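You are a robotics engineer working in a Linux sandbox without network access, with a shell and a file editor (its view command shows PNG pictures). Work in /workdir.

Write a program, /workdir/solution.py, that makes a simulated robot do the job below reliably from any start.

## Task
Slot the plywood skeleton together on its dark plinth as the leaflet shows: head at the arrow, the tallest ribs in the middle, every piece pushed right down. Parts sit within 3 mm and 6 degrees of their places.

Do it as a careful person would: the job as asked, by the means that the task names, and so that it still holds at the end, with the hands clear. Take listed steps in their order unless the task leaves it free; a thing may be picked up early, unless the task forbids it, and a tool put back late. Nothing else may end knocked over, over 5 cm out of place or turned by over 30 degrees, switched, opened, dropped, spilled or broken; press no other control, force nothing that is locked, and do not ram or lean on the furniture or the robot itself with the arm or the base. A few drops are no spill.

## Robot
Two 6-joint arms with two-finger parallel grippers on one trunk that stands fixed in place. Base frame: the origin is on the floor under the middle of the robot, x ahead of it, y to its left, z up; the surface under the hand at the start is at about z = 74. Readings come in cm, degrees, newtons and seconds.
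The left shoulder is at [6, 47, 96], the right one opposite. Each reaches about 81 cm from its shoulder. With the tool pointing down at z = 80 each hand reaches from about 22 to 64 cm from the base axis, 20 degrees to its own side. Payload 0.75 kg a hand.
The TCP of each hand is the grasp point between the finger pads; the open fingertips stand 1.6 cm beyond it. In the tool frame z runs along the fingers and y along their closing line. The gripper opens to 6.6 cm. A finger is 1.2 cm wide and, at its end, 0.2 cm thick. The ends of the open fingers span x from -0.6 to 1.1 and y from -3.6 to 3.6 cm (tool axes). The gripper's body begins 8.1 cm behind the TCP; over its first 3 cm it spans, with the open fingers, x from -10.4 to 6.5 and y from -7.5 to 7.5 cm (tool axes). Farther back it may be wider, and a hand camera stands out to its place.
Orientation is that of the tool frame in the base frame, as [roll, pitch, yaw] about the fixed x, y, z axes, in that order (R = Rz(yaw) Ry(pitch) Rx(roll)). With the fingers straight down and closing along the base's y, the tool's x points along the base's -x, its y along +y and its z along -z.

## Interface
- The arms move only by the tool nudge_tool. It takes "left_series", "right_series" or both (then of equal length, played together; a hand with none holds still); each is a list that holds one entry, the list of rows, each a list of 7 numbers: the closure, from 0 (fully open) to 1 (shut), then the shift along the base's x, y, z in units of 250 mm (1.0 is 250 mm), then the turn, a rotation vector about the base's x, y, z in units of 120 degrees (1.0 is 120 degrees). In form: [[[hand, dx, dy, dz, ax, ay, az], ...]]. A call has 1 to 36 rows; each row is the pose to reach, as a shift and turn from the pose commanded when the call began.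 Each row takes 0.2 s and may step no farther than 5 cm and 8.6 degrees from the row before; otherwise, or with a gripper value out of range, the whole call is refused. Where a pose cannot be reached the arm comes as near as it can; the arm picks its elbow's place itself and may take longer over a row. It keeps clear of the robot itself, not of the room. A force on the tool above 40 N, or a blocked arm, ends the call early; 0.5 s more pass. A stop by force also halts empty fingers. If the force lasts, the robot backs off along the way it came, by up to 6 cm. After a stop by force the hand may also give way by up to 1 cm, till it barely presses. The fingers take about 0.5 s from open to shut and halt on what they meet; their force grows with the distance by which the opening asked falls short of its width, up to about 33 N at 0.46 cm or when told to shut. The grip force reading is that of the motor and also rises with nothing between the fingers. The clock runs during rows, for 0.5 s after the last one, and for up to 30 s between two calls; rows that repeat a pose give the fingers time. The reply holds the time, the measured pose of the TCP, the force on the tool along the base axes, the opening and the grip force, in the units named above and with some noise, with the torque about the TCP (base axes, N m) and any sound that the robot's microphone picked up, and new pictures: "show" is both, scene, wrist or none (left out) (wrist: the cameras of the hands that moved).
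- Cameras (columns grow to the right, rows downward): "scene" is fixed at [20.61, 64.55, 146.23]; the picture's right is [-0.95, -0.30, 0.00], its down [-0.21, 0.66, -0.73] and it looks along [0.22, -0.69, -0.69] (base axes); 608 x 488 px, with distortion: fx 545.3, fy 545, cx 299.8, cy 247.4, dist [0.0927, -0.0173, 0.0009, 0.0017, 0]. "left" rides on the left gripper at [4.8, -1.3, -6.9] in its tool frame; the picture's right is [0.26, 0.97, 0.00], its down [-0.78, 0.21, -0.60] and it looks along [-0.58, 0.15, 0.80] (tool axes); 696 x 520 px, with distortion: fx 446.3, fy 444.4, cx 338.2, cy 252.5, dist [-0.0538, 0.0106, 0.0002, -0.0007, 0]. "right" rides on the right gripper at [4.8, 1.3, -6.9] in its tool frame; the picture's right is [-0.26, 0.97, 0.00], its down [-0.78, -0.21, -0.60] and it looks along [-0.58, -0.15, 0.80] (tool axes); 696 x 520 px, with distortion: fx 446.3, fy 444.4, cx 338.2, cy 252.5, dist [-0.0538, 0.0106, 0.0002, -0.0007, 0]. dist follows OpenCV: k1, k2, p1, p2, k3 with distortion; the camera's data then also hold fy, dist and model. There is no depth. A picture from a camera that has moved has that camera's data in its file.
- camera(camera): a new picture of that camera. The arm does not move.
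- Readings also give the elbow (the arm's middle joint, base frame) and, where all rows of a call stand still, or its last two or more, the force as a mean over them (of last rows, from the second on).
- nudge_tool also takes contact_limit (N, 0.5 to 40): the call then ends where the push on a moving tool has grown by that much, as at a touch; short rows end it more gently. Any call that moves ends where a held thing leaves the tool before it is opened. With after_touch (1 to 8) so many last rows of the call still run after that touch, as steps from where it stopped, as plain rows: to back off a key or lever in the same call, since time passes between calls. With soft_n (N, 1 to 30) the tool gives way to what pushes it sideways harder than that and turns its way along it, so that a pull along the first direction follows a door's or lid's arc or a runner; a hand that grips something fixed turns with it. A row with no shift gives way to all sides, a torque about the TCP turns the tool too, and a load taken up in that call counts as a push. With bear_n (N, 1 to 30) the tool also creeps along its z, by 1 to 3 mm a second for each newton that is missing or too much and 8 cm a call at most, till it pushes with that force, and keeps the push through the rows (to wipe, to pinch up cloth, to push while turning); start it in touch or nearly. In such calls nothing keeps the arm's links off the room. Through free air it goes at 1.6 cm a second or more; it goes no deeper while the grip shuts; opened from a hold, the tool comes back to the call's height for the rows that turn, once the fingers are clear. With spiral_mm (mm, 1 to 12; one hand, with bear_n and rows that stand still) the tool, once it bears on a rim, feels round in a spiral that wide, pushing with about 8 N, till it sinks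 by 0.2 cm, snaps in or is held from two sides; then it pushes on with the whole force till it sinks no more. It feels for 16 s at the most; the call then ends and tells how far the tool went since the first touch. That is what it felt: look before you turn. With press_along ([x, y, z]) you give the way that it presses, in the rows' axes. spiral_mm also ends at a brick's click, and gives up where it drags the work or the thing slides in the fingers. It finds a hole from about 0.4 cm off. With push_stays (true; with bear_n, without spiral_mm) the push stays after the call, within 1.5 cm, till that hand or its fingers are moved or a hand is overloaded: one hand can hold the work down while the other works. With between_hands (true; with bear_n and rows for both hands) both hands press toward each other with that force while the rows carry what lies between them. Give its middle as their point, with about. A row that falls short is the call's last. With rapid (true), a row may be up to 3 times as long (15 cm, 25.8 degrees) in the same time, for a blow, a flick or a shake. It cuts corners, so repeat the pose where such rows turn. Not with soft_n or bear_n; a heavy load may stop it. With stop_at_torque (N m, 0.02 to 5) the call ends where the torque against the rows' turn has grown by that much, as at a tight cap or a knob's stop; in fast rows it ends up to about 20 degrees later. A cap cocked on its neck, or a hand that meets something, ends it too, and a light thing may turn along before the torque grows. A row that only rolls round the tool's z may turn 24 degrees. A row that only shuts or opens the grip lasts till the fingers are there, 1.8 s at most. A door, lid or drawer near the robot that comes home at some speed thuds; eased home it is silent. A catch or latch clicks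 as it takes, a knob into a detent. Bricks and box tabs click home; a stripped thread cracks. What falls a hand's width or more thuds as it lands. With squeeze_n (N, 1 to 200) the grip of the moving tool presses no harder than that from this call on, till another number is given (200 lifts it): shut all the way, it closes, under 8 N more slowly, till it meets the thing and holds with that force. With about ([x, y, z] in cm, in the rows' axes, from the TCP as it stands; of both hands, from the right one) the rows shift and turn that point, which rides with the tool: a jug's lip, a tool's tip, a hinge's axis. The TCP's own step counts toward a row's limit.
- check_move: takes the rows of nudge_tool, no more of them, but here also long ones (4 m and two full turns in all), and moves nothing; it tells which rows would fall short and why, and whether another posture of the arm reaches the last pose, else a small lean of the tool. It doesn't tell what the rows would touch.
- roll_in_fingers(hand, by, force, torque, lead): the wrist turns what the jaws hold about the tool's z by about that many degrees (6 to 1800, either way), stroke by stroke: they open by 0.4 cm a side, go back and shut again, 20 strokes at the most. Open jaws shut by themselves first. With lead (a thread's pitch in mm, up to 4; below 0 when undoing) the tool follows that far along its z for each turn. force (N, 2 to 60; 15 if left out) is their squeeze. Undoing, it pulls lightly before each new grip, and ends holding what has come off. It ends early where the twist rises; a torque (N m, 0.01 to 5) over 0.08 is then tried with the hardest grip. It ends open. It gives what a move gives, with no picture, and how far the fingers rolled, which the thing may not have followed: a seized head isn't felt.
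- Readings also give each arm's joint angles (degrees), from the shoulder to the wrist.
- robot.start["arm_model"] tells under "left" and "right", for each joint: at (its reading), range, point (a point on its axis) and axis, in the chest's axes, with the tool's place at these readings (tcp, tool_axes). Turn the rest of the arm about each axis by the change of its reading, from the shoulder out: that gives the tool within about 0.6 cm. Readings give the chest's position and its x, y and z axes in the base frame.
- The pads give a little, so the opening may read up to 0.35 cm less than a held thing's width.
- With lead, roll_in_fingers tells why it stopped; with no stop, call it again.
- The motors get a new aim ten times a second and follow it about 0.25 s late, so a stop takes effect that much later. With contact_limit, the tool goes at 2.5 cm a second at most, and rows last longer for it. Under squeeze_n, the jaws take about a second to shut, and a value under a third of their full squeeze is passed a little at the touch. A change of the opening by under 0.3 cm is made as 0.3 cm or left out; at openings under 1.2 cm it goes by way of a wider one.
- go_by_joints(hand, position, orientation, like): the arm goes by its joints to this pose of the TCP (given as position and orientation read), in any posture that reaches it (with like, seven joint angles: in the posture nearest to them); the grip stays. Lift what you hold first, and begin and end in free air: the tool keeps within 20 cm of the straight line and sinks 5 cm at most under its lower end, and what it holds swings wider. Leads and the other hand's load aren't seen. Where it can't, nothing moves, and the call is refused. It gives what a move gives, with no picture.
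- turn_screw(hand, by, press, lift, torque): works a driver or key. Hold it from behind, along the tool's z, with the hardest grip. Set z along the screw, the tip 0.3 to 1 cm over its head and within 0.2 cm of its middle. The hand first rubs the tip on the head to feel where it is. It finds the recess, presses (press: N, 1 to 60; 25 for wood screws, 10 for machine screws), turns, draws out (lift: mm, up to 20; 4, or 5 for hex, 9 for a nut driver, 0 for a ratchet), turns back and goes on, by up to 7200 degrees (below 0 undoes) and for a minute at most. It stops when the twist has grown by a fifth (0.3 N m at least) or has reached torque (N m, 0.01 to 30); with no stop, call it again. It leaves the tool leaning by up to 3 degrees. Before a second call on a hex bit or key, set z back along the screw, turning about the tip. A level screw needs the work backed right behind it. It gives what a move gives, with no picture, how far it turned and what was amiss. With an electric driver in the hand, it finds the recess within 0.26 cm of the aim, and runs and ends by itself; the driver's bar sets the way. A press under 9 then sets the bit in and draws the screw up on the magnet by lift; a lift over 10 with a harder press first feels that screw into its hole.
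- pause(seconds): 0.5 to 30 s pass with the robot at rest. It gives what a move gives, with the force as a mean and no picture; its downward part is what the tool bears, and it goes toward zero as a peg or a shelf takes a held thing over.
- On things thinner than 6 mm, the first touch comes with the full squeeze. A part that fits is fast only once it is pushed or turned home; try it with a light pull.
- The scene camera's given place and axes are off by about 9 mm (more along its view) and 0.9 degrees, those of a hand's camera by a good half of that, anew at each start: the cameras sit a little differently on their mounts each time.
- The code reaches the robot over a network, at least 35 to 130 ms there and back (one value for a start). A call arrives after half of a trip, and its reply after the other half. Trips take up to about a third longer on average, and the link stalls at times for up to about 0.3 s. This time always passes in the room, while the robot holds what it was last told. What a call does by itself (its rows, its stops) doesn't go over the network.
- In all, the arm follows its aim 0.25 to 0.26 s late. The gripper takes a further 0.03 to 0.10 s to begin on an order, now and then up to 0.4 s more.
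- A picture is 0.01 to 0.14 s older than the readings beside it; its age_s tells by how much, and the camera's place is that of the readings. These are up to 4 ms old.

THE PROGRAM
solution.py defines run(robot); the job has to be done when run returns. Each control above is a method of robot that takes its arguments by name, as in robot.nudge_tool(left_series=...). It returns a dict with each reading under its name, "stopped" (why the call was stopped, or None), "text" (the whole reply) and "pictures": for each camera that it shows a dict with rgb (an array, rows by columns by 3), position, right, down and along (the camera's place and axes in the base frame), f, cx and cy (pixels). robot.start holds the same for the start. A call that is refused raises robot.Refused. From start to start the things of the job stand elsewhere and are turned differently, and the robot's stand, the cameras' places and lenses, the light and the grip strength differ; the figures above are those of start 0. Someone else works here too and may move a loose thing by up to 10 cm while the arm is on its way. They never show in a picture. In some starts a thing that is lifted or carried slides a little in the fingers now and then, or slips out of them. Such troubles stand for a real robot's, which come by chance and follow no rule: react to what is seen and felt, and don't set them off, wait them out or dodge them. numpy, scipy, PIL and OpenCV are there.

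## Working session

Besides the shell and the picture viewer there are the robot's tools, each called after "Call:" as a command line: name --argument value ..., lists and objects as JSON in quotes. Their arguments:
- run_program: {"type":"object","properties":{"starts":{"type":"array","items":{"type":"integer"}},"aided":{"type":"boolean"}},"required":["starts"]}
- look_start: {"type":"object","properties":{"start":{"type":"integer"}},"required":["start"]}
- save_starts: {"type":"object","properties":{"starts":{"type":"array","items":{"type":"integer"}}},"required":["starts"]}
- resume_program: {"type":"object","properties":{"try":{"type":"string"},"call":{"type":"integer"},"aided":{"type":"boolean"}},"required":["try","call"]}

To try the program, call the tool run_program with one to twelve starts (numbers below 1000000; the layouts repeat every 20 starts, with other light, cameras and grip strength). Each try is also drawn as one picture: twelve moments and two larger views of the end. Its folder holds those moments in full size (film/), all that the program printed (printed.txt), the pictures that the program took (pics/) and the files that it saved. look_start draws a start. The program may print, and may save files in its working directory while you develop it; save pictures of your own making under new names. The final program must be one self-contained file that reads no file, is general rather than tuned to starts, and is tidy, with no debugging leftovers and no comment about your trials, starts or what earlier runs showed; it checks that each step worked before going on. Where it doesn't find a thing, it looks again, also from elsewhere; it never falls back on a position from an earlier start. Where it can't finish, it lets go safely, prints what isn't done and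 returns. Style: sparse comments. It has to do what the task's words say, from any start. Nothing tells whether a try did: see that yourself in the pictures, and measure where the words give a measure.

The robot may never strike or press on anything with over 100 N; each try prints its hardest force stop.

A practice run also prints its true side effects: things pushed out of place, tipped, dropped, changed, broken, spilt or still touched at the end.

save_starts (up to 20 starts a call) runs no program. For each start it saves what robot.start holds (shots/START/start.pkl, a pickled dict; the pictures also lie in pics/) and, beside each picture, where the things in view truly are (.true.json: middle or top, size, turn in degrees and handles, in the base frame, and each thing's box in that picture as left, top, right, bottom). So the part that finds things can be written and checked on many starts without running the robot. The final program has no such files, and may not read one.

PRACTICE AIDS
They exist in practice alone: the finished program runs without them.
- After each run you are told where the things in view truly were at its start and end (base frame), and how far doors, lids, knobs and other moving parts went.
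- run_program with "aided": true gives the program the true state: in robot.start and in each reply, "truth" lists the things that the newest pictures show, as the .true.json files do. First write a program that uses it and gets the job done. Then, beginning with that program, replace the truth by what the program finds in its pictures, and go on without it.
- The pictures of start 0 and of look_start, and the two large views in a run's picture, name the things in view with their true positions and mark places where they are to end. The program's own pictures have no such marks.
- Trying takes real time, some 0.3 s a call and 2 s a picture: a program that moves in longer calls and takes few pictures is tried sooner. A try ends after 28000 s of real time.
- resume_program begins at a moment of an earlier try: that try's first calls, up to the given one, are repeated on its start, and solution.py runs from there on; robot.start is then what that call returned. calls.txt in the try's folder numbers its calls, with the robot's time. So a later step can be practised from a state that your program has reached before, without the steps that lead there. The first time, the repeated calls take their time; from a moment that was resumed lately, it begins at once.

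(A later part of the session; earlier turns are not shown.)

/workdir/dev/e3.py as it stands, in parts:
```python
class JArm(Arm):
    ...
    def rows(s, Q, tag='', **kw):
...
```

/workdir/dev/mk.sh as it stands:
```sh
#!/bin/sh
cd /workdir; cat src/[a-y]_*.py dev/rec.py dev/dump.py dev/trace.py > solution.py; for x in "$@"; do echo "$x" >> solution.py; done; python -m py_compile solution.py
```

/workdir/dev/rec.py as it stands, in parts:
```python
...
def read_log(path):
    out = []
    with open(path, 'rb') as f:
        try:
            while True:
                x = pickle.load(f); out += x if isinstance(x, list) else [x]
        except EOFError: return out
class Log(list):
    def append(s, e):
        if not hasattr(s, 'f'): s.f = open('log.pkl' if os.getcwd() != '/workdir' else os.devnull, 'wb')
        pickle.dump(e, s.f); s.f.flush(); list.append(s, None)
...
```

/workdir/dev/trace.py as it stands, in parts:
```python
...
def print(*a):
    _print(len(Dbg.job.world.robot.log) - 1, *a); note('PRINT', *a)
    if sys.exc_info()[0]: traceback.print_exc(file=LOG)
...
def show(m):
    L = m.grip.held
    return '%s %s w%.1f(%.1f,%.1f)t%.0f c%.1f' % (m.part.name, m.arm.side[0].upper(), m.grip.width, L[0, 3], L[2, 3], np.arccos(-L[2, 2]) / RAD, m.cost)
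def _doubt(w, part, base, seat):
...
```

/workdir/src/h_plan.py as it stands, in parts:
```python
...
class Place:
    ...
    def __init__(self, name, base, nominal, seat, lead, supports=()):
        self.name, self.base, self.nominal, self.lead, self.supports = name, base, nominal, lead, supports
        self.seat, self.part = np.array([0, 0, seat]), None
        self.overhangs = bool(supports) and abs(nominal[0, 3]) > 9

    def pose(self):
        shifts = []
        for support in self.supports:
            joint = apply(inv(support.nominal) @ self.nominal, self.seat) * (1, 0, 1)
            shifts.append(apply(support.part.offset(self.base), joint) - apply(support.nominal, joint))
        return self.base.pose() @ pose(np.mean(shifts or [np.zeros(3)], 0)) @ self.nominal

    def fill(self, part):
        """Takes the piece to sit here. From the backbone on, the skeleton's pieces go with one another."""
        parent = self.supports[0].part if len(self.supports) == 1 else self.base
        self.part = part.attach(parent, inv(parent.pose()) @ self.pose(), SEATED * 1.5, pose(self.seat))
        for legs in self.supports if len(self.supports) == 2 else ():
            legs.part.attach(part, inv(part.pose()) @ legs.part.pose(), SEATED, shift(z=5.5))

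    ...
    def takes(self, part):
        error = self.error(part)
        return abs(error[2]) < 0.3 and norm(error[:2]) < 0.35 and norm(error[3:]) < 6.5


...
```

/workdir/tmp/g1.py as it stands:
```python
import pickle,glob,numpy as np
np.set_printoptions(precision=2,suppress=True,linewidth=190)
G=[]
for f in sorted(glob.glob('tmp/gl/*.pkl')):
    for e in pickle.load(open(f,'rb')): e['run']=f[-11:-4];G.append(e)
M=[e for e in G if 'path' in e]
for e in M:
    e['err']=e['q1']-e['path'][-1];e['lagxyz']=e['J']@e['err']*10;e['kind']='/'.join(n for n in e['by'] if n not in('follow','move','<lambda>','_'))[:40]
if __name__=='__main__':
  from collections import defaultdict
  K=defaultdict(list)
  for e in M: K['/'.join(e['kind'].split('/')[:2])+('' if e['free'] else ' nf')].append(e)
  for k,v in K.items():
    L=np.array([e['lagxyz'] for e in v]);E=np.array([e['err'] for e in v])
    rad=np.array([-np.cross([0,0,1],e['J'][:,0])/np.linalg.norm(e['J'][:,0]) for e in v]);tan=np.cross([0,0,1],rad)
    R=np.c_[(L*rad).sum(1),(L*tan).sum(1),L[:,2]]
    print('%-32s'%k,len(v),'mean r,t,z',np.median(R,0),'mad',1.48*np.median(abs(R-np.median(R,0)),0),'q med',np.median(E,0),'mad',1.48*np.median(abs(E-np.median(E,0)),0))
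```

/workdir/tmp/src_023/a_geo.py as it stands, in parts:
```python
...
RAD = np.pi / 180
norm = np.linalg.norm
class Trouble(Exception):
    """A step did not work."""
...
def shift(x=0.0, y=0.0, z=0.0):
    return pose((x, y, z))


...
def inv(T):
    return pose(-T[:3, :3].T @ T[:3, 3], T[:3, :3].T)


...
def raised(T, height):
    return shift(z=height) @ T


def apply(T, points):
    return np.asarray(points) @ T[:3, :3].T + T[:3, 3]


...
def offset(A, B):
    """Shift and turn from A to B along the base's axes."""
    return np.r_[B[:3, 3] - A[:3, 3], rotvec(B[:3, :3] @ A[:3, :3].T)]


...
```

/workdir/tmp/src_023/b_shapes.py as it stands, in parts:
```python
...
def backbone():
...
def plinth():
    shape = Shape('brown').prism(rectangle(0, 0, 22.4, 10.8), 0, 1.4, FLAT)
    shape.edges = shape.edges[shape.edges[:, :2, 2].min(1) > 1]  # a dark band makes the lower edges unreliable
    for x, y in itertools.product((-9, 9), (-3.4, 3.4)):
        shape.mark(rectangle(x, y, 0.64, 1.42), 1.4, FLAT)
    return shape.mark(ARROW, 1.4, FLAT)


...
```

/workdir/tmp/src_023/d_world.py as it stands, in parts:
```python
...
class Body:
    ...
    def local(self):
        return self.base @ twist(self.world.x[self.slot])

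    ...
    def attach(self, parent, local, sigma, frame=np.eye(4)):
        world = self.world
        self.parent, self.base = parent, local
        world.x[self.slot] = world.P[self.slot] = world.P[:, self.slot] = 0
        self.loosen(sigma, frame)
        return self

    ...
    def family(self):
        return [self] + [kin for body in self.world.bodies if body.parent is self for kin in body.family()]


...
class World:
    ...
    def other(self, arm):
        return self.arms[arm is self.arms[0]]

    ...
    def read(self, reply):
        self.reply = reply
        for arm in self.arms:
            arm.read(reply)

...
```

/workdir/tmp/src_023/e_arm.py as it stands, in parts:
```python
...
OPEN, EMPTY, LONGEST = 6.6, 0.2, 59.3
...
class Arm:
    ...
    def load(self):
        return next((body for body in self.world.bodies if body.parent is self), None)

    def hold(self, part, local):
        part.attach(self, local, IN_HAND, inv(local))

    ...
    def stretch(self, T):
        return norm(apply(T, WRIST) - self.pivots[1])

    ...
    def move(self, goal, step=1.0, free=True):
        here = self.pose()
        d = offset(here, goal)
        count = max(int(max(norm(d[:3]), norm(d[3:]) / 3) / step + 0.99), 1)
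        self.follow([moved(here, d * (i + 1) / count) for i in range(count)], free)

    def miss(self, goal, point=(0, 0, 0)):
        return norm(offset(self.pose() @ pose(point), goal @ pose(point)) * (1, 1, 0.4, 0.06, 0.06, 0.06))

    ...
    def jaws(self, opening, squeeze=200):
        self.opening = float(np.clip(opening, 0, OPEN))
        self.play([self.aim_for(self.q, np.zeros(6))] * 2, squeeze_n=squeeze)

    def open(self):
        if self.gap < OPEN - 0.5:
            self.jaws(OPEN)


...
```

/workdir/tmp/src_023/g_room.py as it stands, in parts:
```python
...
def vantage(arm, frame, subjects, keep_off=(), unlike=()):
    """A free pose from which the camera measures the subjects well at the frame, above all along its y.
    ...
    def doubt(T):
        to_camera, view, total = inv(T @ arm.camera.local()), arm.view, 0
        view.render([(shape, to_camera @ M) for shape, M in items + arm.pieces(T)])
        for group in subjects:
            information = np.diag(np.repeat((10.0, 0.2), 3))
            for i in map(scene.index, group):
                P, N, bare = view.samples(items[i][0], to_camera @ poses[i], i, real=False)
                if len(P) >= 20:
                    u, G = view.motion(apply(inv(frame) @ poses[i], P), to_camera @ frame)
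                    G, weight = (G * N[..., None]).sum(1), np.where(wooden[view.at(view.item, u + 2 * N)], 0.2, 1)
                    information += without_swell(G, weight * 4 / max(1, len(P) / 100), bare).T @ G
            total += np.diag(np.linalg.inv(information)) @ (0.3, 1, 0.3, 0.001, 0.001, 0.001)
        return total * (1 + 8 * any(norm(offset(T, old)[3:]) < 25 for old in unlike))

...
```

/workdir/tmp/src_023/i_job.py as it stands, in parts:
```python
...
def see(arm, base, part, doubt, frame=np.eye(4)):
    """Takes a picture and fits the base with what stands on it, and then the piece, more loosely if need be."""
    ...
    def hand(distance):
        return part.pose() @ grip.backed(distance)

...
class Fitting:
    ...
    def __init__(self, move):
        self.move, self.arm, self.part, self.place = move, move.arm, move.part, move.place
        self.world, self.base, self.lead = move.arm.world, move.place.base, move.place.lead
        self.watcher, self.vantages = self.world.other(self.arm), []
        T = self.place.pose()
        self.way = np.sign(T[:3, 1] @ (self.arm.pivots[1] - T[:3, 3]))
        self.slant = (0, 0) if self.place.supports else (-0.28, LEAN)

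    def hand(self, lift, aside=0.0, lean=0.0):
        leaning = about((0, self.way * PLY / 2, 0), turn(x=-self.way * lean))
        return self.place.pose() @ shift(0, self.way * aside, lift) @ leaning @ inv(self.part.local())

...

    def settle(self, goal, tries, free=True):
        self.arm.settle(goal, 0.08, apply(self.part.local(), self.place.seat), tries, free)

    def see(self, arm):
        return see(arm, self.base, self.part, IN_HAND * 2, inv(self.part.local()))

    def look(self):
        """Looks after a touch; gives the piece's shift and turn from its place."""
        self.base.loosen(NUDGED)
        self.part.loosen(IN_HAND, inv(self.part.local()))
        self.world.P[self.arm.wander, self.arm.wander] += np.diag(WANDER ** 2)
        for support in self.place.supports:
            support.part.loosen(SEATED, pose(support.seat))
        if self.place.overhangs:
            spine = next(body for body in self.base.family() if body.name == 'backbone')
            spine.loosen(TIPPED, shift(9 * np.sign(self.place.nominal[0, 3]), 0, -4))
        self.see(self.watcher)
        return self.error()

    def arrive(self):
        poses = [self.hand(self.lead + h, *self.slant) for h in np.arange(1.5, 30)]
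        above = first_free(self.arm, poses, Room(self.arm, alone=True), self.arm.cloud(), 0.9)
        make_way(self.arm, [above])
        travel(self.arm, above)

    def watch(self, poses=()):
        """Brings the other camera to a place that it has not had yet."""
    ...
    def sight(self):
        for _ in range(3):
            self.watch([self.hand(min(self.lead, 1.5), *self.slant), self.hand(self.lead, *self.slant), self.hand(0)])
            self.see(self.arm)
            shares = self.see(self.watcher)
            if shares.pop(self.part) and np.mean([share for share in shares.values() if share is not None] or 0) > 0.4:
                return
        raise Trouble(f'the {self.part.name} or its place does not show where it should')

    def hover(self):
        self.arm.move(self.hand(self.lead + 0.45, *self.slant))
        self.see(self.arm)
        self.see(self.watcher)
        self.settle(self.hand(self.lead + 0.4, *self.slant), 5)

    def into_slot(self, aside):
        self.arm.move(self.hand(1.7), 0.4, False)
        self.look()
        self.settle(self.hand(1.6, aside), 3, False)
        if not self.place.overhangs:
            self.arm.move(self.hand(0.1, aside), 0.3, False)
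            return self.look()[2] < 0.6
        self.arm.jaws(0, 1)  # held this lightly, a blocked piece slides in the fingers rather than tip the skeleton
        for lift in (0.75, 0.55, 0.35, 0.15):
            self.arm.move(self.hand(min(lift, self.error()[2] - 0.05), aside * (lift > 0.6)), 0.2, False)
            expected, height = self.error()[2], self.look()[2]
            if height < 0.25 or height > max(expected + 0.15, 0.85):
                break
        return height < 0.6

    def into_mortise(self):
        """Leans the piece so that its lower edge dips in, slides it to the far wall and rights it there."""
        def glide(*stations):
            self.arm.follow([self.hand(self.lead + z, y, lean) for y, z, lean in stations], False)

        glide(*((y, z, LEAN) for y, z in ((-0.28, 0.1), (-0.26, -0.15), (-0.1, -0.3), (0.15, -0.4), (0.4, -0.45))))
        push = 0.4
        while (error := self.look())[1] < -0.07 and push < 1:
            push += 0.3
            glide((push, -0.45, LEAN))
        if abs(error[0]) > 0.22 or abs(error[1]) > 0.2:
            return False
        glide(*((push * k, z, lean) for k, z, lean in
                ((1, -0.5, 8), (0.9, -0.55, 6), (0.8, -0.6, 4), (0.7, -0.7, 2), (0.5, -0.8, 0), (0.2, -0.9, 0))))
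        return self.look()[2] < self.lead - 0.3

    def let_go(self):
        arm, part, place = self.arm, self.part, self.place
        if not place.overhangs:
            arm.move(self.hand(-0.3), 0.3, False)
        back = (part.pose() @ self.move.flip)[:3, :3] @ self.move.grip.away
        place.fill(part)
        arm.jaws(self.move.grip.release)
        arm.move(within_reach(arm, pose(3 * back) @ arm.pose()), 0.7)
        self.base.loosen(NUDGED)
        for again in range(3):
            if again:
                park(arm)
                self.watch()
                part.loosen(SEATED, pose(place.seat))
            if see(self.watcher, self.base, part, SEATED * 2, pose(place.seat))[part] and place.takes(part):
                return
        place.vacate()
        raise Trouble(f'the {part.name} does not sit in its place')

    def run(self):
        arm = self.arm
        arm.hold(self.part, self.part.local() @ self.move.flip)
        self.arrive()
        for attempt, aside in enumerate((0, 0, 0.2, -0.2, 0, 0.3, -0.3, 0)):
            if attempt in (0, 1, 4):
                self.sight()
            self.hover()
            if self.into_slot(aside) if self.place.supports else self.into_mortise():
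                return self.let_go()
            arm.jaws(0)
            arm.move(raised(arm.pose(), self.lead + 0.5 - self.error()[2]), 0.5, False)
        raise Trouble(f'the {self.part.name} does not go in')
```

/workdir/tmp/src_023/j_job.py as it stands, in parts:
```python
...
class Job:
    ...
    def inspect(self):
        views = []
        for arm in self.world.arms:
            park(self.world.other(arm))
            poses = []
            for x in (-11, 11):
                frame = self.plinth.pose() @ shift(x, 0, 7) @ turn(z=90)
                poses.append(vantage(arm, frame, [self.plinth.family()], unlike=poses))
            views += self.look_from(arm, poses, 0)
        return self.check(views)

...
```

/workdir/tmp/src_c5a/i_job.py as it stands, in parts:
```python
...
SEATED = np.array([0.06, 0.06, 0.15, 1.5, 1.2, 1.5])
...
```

```bash
cd /workdir; cat > tmp/g4.py <<'E'
__name__='x';exec(open('tmp/g1.py').read())
exec(open('dev/rec.py').read())
logs={}
S=[e for e in M if e['kind'].startswith(('into_slot','settle/settle','hover','settle/pick')) and e['stretch']<58.5 and abs(e['lagxyz'][2])<5]
D=[];E=[];R=[]
for e in S:
    if e['run'] not in logs: logs[e['run']]=[(n,k,{a:b for a,b in r.items() if a!='pictures'}) for n,k,r in read_log('runs/023_%s/log.pkl'%e['run'])]
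    n,k,r=logs[e['run']][e['n']];row=np.array(k[e['side']+'_series'][0][-1]);D.append(row[1:4]*250);E.append(e['lagxyz'])
D=np.array(D);E=np.array(E);print(len(D),E.std(0))
best=[]
for qn in np.arange(.4,5,.002):
    f=np.round(D/qn)*qn-D;m=abs(D)>qn*.6
    best.append((np.corrcoef(f[m],E[m])[0,1]*np.sqrt(m.sum()),qn))
print(sorted(best)[-3:])
for j in range(3):
    print(' '.join('%s:%d %.2f/%.2f'%(hi,m.sum(),np.mean((E[:,j]*np.sign(D[:,j]))[m]),np.std((E[:,j]*np.sign(D[:,j]))[m])) for lo,hi in ((0,.3),(.3,.6),(.6,1),(1,2),(2,4),(4,8),(8,16),(16,60)) if (m:=(abs(D[:,j])>lo)&(abs(D[:,j])<=hi)).sum()>3))
print(logs['start20'][218][2]['text'])
# calls that only work the jaws or repeat a pose
L=logs['start20']
for e in G:
    if e['run']=='start20' and e['side']=='right' and 195<e['n']<260:
        row=np.array(L[e['n']][1]['right_series'][0][-1]);print(e['n'],(e.get('kind') or 'jaws')[:9].ljust(9),'cmd',row[1:4]*250,'got',e['J']@(e['q1']-e['q0'])*10,'aim-q',(e['aims'][-1]-e['q1']))
E
python tmp/g4.py
```

```text
1001 [0.79 0.85 1.32]
[(np.float64(2.6716528821985177), np.float64(0.9160000000000005)), (np.float64(2.714993647320187), np.float64(0.9420000000000005)), (np.float64(2.7382684990270505), np.float64(0.9180000000000005))]
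0.3:112 -0.09/0.65 0.6:90 -0.04/0.82 1:124 -0.12/0.79 2:255 0.04/0.67 4:294 -0.02/0.84 8:116 0.02/0.86 16:10 1.22/1.53
0.3:106 -0.05/0.90 0.6:94 -0.09/0.72 1:134 -0.08/0.79 2:241 -0.05/0.76 4:285 0.01/0.81 8:120 0.15/1.03 16:21 0.79/1.46
0.3:56 -0.15/1.18 0.6:26 0.21/1.39 1:27 -0.08/1.11 2:62 -0.24/1.41 4:94 -0.47/1.13 8:131 -0.10/1.31 16:248 -0.29/1.22 60:357 -0.17/1.40
time_s: 383.9
left_position: [33.7, 0.77, 91.46]
left_orientation: [170.0, 30.4, 132.5]
left_contact_force: [2.0, -2.9, 0.3]
left_moment: [-0.1, 0.11, -0.03]
left_finger_gap: 6.53
left_grasp_force: 0.1
left_joint angles: [65.9, 24.5, 0.0, 89.9, -28.2, 43.0, 38.1]
left_elbow: [13.28, 30.71, 120.78]
right_position: [47.16, -8.9, 91.25]
right_orientation: [175.2, 19.5, -102.5]
right_contact_force: [3.5, 2.2, -4.4]
right_moment: [0.18, -0.09, -0.09]
right_finger_gap: 1.21
right_grasp_force: 29.5
right_joint angles: [37.1, 36.4, 0.0, 66.3, 17.7, 66.4, -46.9]
right_elbow: [24.0, -33.4, 116.6]
right joints allow a turn about the tool's z of: [220.0, -120.0]
chest position: [-0.01, -0.0, 96.01]
chest axes: [[1.0, 0.0, 0.0], [0.0, 1.0, 0.0], [0.0, 0.0, 1.0]]
198 travel/pi cmd [-180.55 -149.22  -11.42] got [-214.05 -169.6   -47.94] aim-q [-0.24 -0.55  0.29  0.72  0.07 -0.64]
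200 jaws      cmd [3.4  0.26 6.93] got [ 0.33 -0.16 -0.7 ] aim-q [-0.24 -1.5  -0.29  0.17  0.46  0.1 ]
201 travel/pi cmd [ -2.61  -4.14 -20.72] got [  0.    -4.23 -14.07] aim-q [-0.18 -0.62  0.07  0.42  0.37  0.02]
202 pick/buil cmd [  0.14   0.43 -24.21] got [  0.04  -0.89 -23.43] aim-q [-0.06 -0.45 -0.06  0.11  0.63 -0.02]
203 jaws      cmd [3.81 1.17 6.79] got [-0.4  0.3 -0.1] aim-q [-0.21 -1.44 -0.34  0.09  0.51  0.09]
204 pick/buil cmd [ 0.36  2.16 39.4 ] got [-2.47 -1.21 33.06] aim-q [-0.3  -1.95 -1.01  0.37  1.04 -0.44]
206 travel/ar cmd [142.33 183.59  39.83] got [ 67.05 161.91   0.16] aim-q [ 0.01 -0.47 -0.74  0.61 -0.1  -0.06]
211 hover/run cmd [ 2.53  3.59 -9.59] got [ 4.98  4.36 -5.94] aim-q [ 0.01 -0.42 -0.28  0.63  0.14 -0.09]
214 settle/se cmd [-2.66 -1.95 -2.31] got [-1.55 -0.78 -2.39] aim-q [-0.01 -0.47 -0.27  0.57  0.67 -0.21]
215 settle/se cmd [ 0.99  0.6  10.18] got [-0.46 -0.12 -0.4 ] aim-q [-0.   -1.61 -0.14  0.51  0.17 -0.28]
216 into_slot cmd [  0.83   0.2  -25.73] got [ -0.02   1.04 -14.38] aim-q [-0.07 -0.55  0.04  0.36 -0.09 -0.06]
218 settle/se cmd [ 1.35  0.57 20.46] got [ 0.5 -0.3 -1.7] aim-q [-0.12 -2.77 -0.03  0.57  0.03 -0.55]
219 settle/se cmd [-0.93 -0.53 -0.24] got [-0.52  0.13 -0.99] aim-q [-0.11 -2.75 -0.29  0.38  0.56 -0.39]
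220 settle/se cmd [0.72 0.62 2.67] got [-0.32 -0.98 -0.  ] aim-q [-0.11 -2.74 -0.72  0.59  0.58 -0.43]
221 into_slot cmd [ -0.22  -0.72 -38.36] got [ 1.55  3.33 -6.16] aim-q [-0.2  -0.14  0.48  0.29 -0.3  -0.41]
223 jaws      cmd [ 1.77  5.05 21.08] got [0.09 0.56 0.41] aim-q [ 0.   -1.5  -0.82  0.39  0.46 -0.25]
224 run/build cmd [-0.57  0.73 36.48] got [-0.9   1.09 20.38] aim-q [-0.06 -3.24 -0.64  0.43  0.28 -0.13]
228 hover/run cmd [-2.72 -3.87 -5.65] got [-2.49 -2.88 -2.62] aim-q [-0.03 -2.77 -0.45 -0.01  0.48  0.06]
231 settle/se cmd [ 2.19 -0.19  6.53] got [ 0.78 -1.87  1.49] aim-q [-0.12 -2.84 -1.15  0.35  0.67 -0.19]
232 into_slot cmd [ -1.9   -0.95 -42.31] got [ -0.04   0.56 -13.57] aim-q [-0.21 -0.45 -0.14  0.66  0.18 -0.43]
234 settle/se cmd [ 0.78  0.28 21.9 ] got [-0.42  1.09 -0.89] aim-q [-0.4  -2.98  0.24  0.87 -0.01 -0.62]
235 settle/se cmd [ 0.03 -0.07 -0.03] got [-0.  -0.2 -0.3] aim-q [-0.39 -2.97  0.18  0.87  0.03 -0.6 ]
236 settle/se cmd [ 0.   -0.01 -0.  ] got [-0.1 -0.2  0.1] aim-q [-0.38 -2.93  0.11  0.87  0.05 -0.58]
237 into_slot cmd [ -0.4   -0.72 -37.62] got [ 2.    1.65 -8.26] aim-q [-0.34 -0.19  0.52  0.6  -0.01 -0.8 ]
239 jaws      cmd [ 2.45  4.9  21.19] got [-0.36 -1.04  0.5 ] aim-q [ 0.   -1.57 -0.72  0.47  0.13 -0.33]
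240 run/build cmd [-0.75 -1.23 37.1 ] got [-1.14 -0.06 21.35] aim-q [-0.16 -3.24 -0.63  0.5   0.21 -0.34]
241 hover/run cmd [-1.79 -2.25 -4.97] got [-1.12 -0.18  0.7 ] aim-q [-0.33 -2.98 -0.11  0.62  0.16 -0.66]
244 settle/se cmd [1.96 0.6  5.06] got [ 1.59 -1.59  2.5 ] aim-q [-0.08 -2.81 -0.89  0.25  0.47 -0.06]
245 settle/se cmd [ -2.05  -0.39 -16.37] got [ 0.57  0.32 -0.1 ] aim-q [-0.15 -1.54 -0.16  0.81  0.35 -0.38]
246 settle/se cmd [ -1.9   -0.91 -11.9 ] got [-2.29 -0.12 -2.28] aim-q [-0.15 -0.5  -0.31  0.53  0.53 -0.4 ]
247 settle/se cmd [ 4.89  1.72 16.21] got [ 1.46 -0.08  0.59] aim-q [-0.16 -1.91 -0.52  0.45 -0.22 -0.44]
248 into_slot cmd [ -2.82  -0.99 -31.08] got [  0.17   0.55 -13.98] aim-q [-0.17 -0.71  0.4   0.67 -0.37 -0.31]
250 settle/se cmd [ 1.03 -4.08 21.21] got [-1.11 -4.41 -3.69] aim-q [-0.33 -3.05  0.02  0.83  0.01 -0.73]
251 into_slot cmd [ -0.46  -0.85 -37.86] got [  0.49   0.16 -13.68] aim-q [-0.29 -0.66  0.16  0.6  -0.08 -0.53]
253 let_go/ru cmd [ 0.82  2.75 -2.22] got [ 1.55  1.99 -0.84] aim-q [-0.23 -0.42  0.01  0.87  0.01 -0.5 ]
254 jaws      cmd [ 1.67  1.45 14.47] got [ 0.1  -0.73 -0.4 ] aim-q [-0.09 -1.63 -0.59  0.58  0.33 -0.41]
255 let_go/ru cmd [-0.87 -0.99 42.73] got [-1.23 -1.85 27.75] aim-q [-0.09 -3.13 -0.64  0.64  0.24 -0.43]
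258 travel/pi cmd [-142.83  168.47  -48.87] got [-182.08  143.18  -28.26] aim-q [ 0.   -0.93  0.41  0.77 -0.37 -0.38]
259 jaws      cmd [ 2.11  0.68 14.85] got [ 0.33  0.22 -0.4 ] aim-q [-0.11 -2.09 -0.14  0.63  0.16 -0.34]
```

```bash
cd /workdir; cat > tmp/g5.py <<'E'
__name__='x';exec(open('tmp/g1.py').read())
def rtz(e):
    rad=-np.cross([0,0,1],e['J'][:,0])/np.linalg.norm(e['J'][:,0]);tan=np.cross([0,0,1],rad);L=e['lagxyz'];return np.array([L@rad,L@tan,L[2]])
prev={};rows=[]
for e in G:
    key=e['run'],e['side'];p=prev.get(key);prev[key]=e
    if 'path' in e and e['kind'].startswith(('into_slot','hover','settle/settle')) and e['stretch']<58.5 and abs(rtz(e)[2])<5 and p is not None:
        jump=(e['aims'][-1]-e['aim0'])-(e['path'][-1]-e['q0']);dz=(e['J']@(e['path'][-1]-e['q0']))[2]*10
        rows.append((e['kind'][:4],abs(jump[1]),dz,rtz(e),rtz(p) if 'path' in p else np.zeros(3),'path' in p and p['kind'][:4],e['err'],p.get('err')))
for name,f in (('descent, no reversal, after descent',lambda r:r[0]=='into' and r[1]<.5 and r[5]=='into'),('descent, no reversal, after settle',lambda r:r[0]=='into' and r[1]<.5 and r[5]=='sett'),('descent, reversal',lambda r:r[0]=='into' and r[1]>1.5),('descent half',lambda r:r[0]=='into' and .5<r[1]<1.5),('settle no rev',lambda r:r[0]=='sett' and r[1]<.5),('settle rev',lambda r:r[0]=='sett' and r[1]>1.5),('hover',lambda r:r[0]=='hove')):
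    R=[r for r in rows if f(r)];Y=np.array([r[3] for r in R]);X=np.array([r[4] for r in R]);a=(X*Y).sum(0)/(X*X).sum(0)
    print(name,len(R),'rms',np.sqrt((Y**2).mean(0)),'gain',a,'->',np.sqrt(((Y-a*X)**2).mean(0)))
E
python tmp/g5.py
```

```text
descent, no reversal, after descent 56 rms [0.82 0.77 1.13] gain [0.22 0.59 0.47] -> [0.81 0.67 1.04]
descent, no reversal, after settle 38 rms [0.8  0.47 1.2 ] gain [-0.03  0.19  0.42] -> [0.8  0.47 1.16]
descent, reversal 93 rms [0.8  0.68 1.28] gain [0.46 0.45 0.34] -> [0.74 0.64 1.2 ]
descent half 78 rms [0.81 0.61 1.36] gain [0.3  0.38 0.34] -> [0.8  0.6  1.33]
settle no rev 241 rms [0.8 0.6 1.3] gain [0.27 0.19 0.21] -> [0.75 0.57 1.25]
settle rev 139 rms [0.9  0.67 1.41] gain [ 0.24  0.25 -0.01] -> [0.86 0.63 1.41]
hover 139 rms [1.09 0.98 1.57] gain [-0.23 -0.16 -0.05] -> [1.03 0.94 1.57]
```

```bash
cd /workdir; python - <<'E'
s=open('src/i_job.py').read()
def rep(a,b):
    global s
    assert s.count(a)==1,a
    s=s.replace(a,b)
rep("self.watcher, self.vantages = self.world.other(self.arm), []","self.watcher, self.vantages, self.aside = self.world.other(self.arm), [], 0.0")
rep('''    def settle(self, goal, tries, free=True):
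        self.arm.settle(goal, 0.08, apply(self.part.local(), self.place.seat), tries, free)

''','')
rep('''        self.see(self.watcher)
        return self.error()
''','''        for again in range(3):
            if again:
                self.watch([self.arm.pose()])
            if self.see(self.watcher)[self.part]:
                return self.error()
        raise Trouble(f'the {self.part.name} does not show in the fingers')
''')
rep("self.watch([self.hand(min(self.lead, 1.5), *self.slant), self.hand(self.lead, *self.slant), self.hand(0)])","self.watch([self.hand(0.8, *self.slant), self.hand(self.lead, *self.slant), self.hand(0)])")
a=s.index("    def hover(self):");b=s.index("    def into_mortise")
s=s[:a]+'''    def hover(self):
        arm = self.arm
        arm.move(self.hand(self.lead + 0.45, *self.slant))
        self.see(arm)
        self.see(self.watcher)
        goal, seat = self.hand(self.lead + 0.4, *self.slant), apply(self.part.local(), self.place.seat)
        arm.settle(goal, 0.08, seat)
        if arm.miss(goal, seat) > 0.5 or arm.stretch(self.hand(0)) > LONGEST + 3:
            raise Trouble(f'the {self.part.name} cannot be held over its place with this grip')

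    def lower(self, lift, gain=0.0):
        """Goes down over the slot; with a gain, learns how far the arm drifts along the backbone."""
        self.arm.move(self.hand(lift, self.aside), 0.3, False)
        self.aside = np.clip(self.aside - gain * self.error()[1], -0.35, 0.35)

    def into_slot(self):
        self.lower(1.75, 0.4)
        error = self.look()
        for lift in (1.65, 1.55, 1.5):
            if norm(error[:2]) > 0.1 or error[2] > 2:
                self.lower(lift, 0.35)
                error = self.error()
        if norm(error[:2]) > 0.4:
            return False
        if self.place.overhangs:
            self.arm.jaws(0, 1)  # held this lightly, a blocked piece slides in the fingers rather than tip the skeleton
        for lift in (0.75, 0.55, 0.35, 0.15) if self.place.overhangs else (0.1,):
            self.lower(min(lift, error[2] - 0.05))
            expected, error = self.error()[2], self.look()
            if error[2] < 0.25 or error[2] > max(expected + 0.15, 0.85):
                break
            self.aside *= error[2] > 0.85
        self.aside -= 0.1 * np.sign(error[1]) * (abs(error[1]) > 0.1)
        return error[2] < 0.6

'''+s[b:]
rep("if abs(error[0]) > 0.22 or abs(error[1]) > 0.2:","if abs(error[0]) > 0.22 + self.place.play or abs(error[1]) > 0.2:")
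a=s.index("    def run(self):")
s=s[:a]+'''    def withdraw(self):
        if self.arm.load():
            self.arm.jaws(0)
            self.arm.move(raised(self.arm.pose(), max(self.lead + 0.5 - self.error()[2], 0.1)), 0.5, False)

    def run(self):
        self.arm.hold(self.part, self.part.local() @ self.move.flip)
        self.arrive()
        for attempt in range(8):
            if attempt in (0, 1, 4):
                self.sight()
            self.hover()
            try:
                if self.into_slot() if self.place.supports else self.into_mortise():
                    return self.let_go()
            finally:
                self.withdraw()
        raise Trouble(f'the {self.part.name} does not go in')


'''
open('src/i_job.py','w').write(s)

s=open('src/h_plan.py').read()
rep('''        self.overhangs = bool(supports) and abs(nominal[0, 3]) > 9
''','''        self.overhangs = bool(supports) and abs(nominal[0, 3]) > 9
        self.play = 2.0 if base.name != 'plinth' else 0.0
''')
rep('''        self.part = part.attach(parent, inv(parent.pose()) @ self.pose(), SEATED * 1.5, pose(self.seat))
''','''        along = shift(np.clip(self.error(part)[0], -self.play, self.play))
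        self.part = part.attach(parent, inv(parent.pose()) @ self.pose() @ along, SEATED * 1.5, pose(self.seat))
''')
rep("return abs(error[2]) < 0.3 and norm(error[:2]) < 0.35 and norm(error[3:]) < 6.5","across = np.hypot(max(abs(error[0]) - self.play, 0), error[1])\n        return abs(error[2]) < 0.3 and across < 0.35 and norm(error[3:]) < 6.5 + 2 * self.play")
open('src/h_plan.py','w').write(s)

s=open('src/g_room.py').read()
rep("return total * (1 + 8 * any(norm(offset(T, old)[3:]) < 25 for old in unlike))","return total * 3 ** sum(norm(offset(T, old)[3:]) < 25 for old in unlike)")
open('src/g_room.py','w').write(s)
s=open('src/j_job.py').read()
rep("poses.append(vantage(arm, frame, [self.plinth.family()], unlike=poses))","poses.append(vantage(arm, frame, [self.plinth.family()], unlike=poses * 2))")
open('src/j_job.py','w').write(s)
s=open('dev/trace.py').read()
rep("np.arccos(-L[2, 2]) / RAD, m.cost","-np.arcsin(L[2, 0]) / RAD, m.cost")
open('dev/trace.py','w').write(s)
E
grep -h "mv.*->" runs/023_start21/trace.txt | sed -n '/^48[0-9] /p;/^49[0-9] /p' | cut -c1-110 | head; python - <<'E'
import pickle,numpy as np
for e in pickle.load(open('/workdir/tmp/gl/023_start21.pkl','rb')):
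    if 485<e['n']<520 and e['side']=='right': print(e['n'],round(e['stretch'],1),end='; ')
E
dev/mk.sh
```

```text
483 866s   mv2 lag 1.1 -0.0 1.9 q -0.0 0.1 -0.6 -0.3 0.5 -0.1 -> 1.1 -0.1 30.4 |-0.1 -0.2 0.3
486 868s   mv1 lag 2.1 2.1 4.0 q 0.0 -0.2 -0.3 -0.1 -0.4 0.0 -> 2.2 2.0 32.0 |0.5 -0.7 -0.1
487 869s   mv1 lag 1.5 1.3 3.7 q 0.0 -0.1 -0.5 -0.1 0.0 0.1 -> 1.6 1.2 31.7 |0.3 -0.4 -0.1
488 870s   mv1 lag 1.0 1.0 2.2 q 0.0 -0.1 -0.1 -0.0 -0.2 0.1 -> 1.1 0.9 30.2 |0.3 -0.3 -0.1
489 871s   mv1 lag 0.6 0.6 0.2 q 0.0 0.1 -0.2 -0.0 -0.1 0.1 -> 0.6 0.6 28.2 |0.1 -0.1 -0.1
490 872s   mv1 lag 0.1 -0.0 -0.0 q 0.0 0.2 -0.4 -0.2 0.4 0.3 -> 0.1 -0.0 28.0 |-0.2 0.1 -0.1
491 874s   mv3 lag 2.1 1.3 2.5 q 0.0 0.2 -0.9 -0.3 0.3 0.4 -> 2.3 1.1 19.5 |0.1 -0.3 -0.2
493 875s   mv1 lag -0.2 -0.5 -2.7 q 0.0 0.3 -0.2 -0.2 0.2 0.3 -> -0.2 -0.5 13.3 |-0.4 0.2 -0.1
494 876s   mv1 lag -0.0 1.4 1.2 q 0.1 0.1 -0.5 0.1 0.2 0.0 -> 0.1 1.4 17.2 |0.2 -0.0 0.1
495 877s   mv1 lag 0.8 1.1 2.2 q -0.0 0.0 -0.4 0.1 0.1 -0.0 -> 0.9 1.0 18.2 |0.3 -0.1 0.0
486 57.6; 487 57.6; 488 57.5; 489 57.5; 490 57.6; 491 57.5; 493 57.5; 494 57.5; 495 57.5; 496 57.5; 497 57.4; 499 57.3; 501 57.5; 503 57.6; 504 57.9; 508 60.4; 511 60.3; 512 60.6; 513 60.2; 514 60.6; 515 60.4; 516 60.4; 518 60.5; 519 60.4; 
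```

```bash
cd /workdir; sed -i 's/if arm.miss(goal, seat) > 0.5 or arm.stretch(self.hand(0)) > LONGEST + 3:/if arm.miss(goal, seat) > 0.5 or arm.solve(self.hand(0), arm.q)[1] > 0.1:/' src/i_job.py; dev/mk.sh; df -h /workdir | tail -1; du -sh runs
```

```text
/dev/vda        252G  6.3G   75G   8% /
4.7G	runs
```

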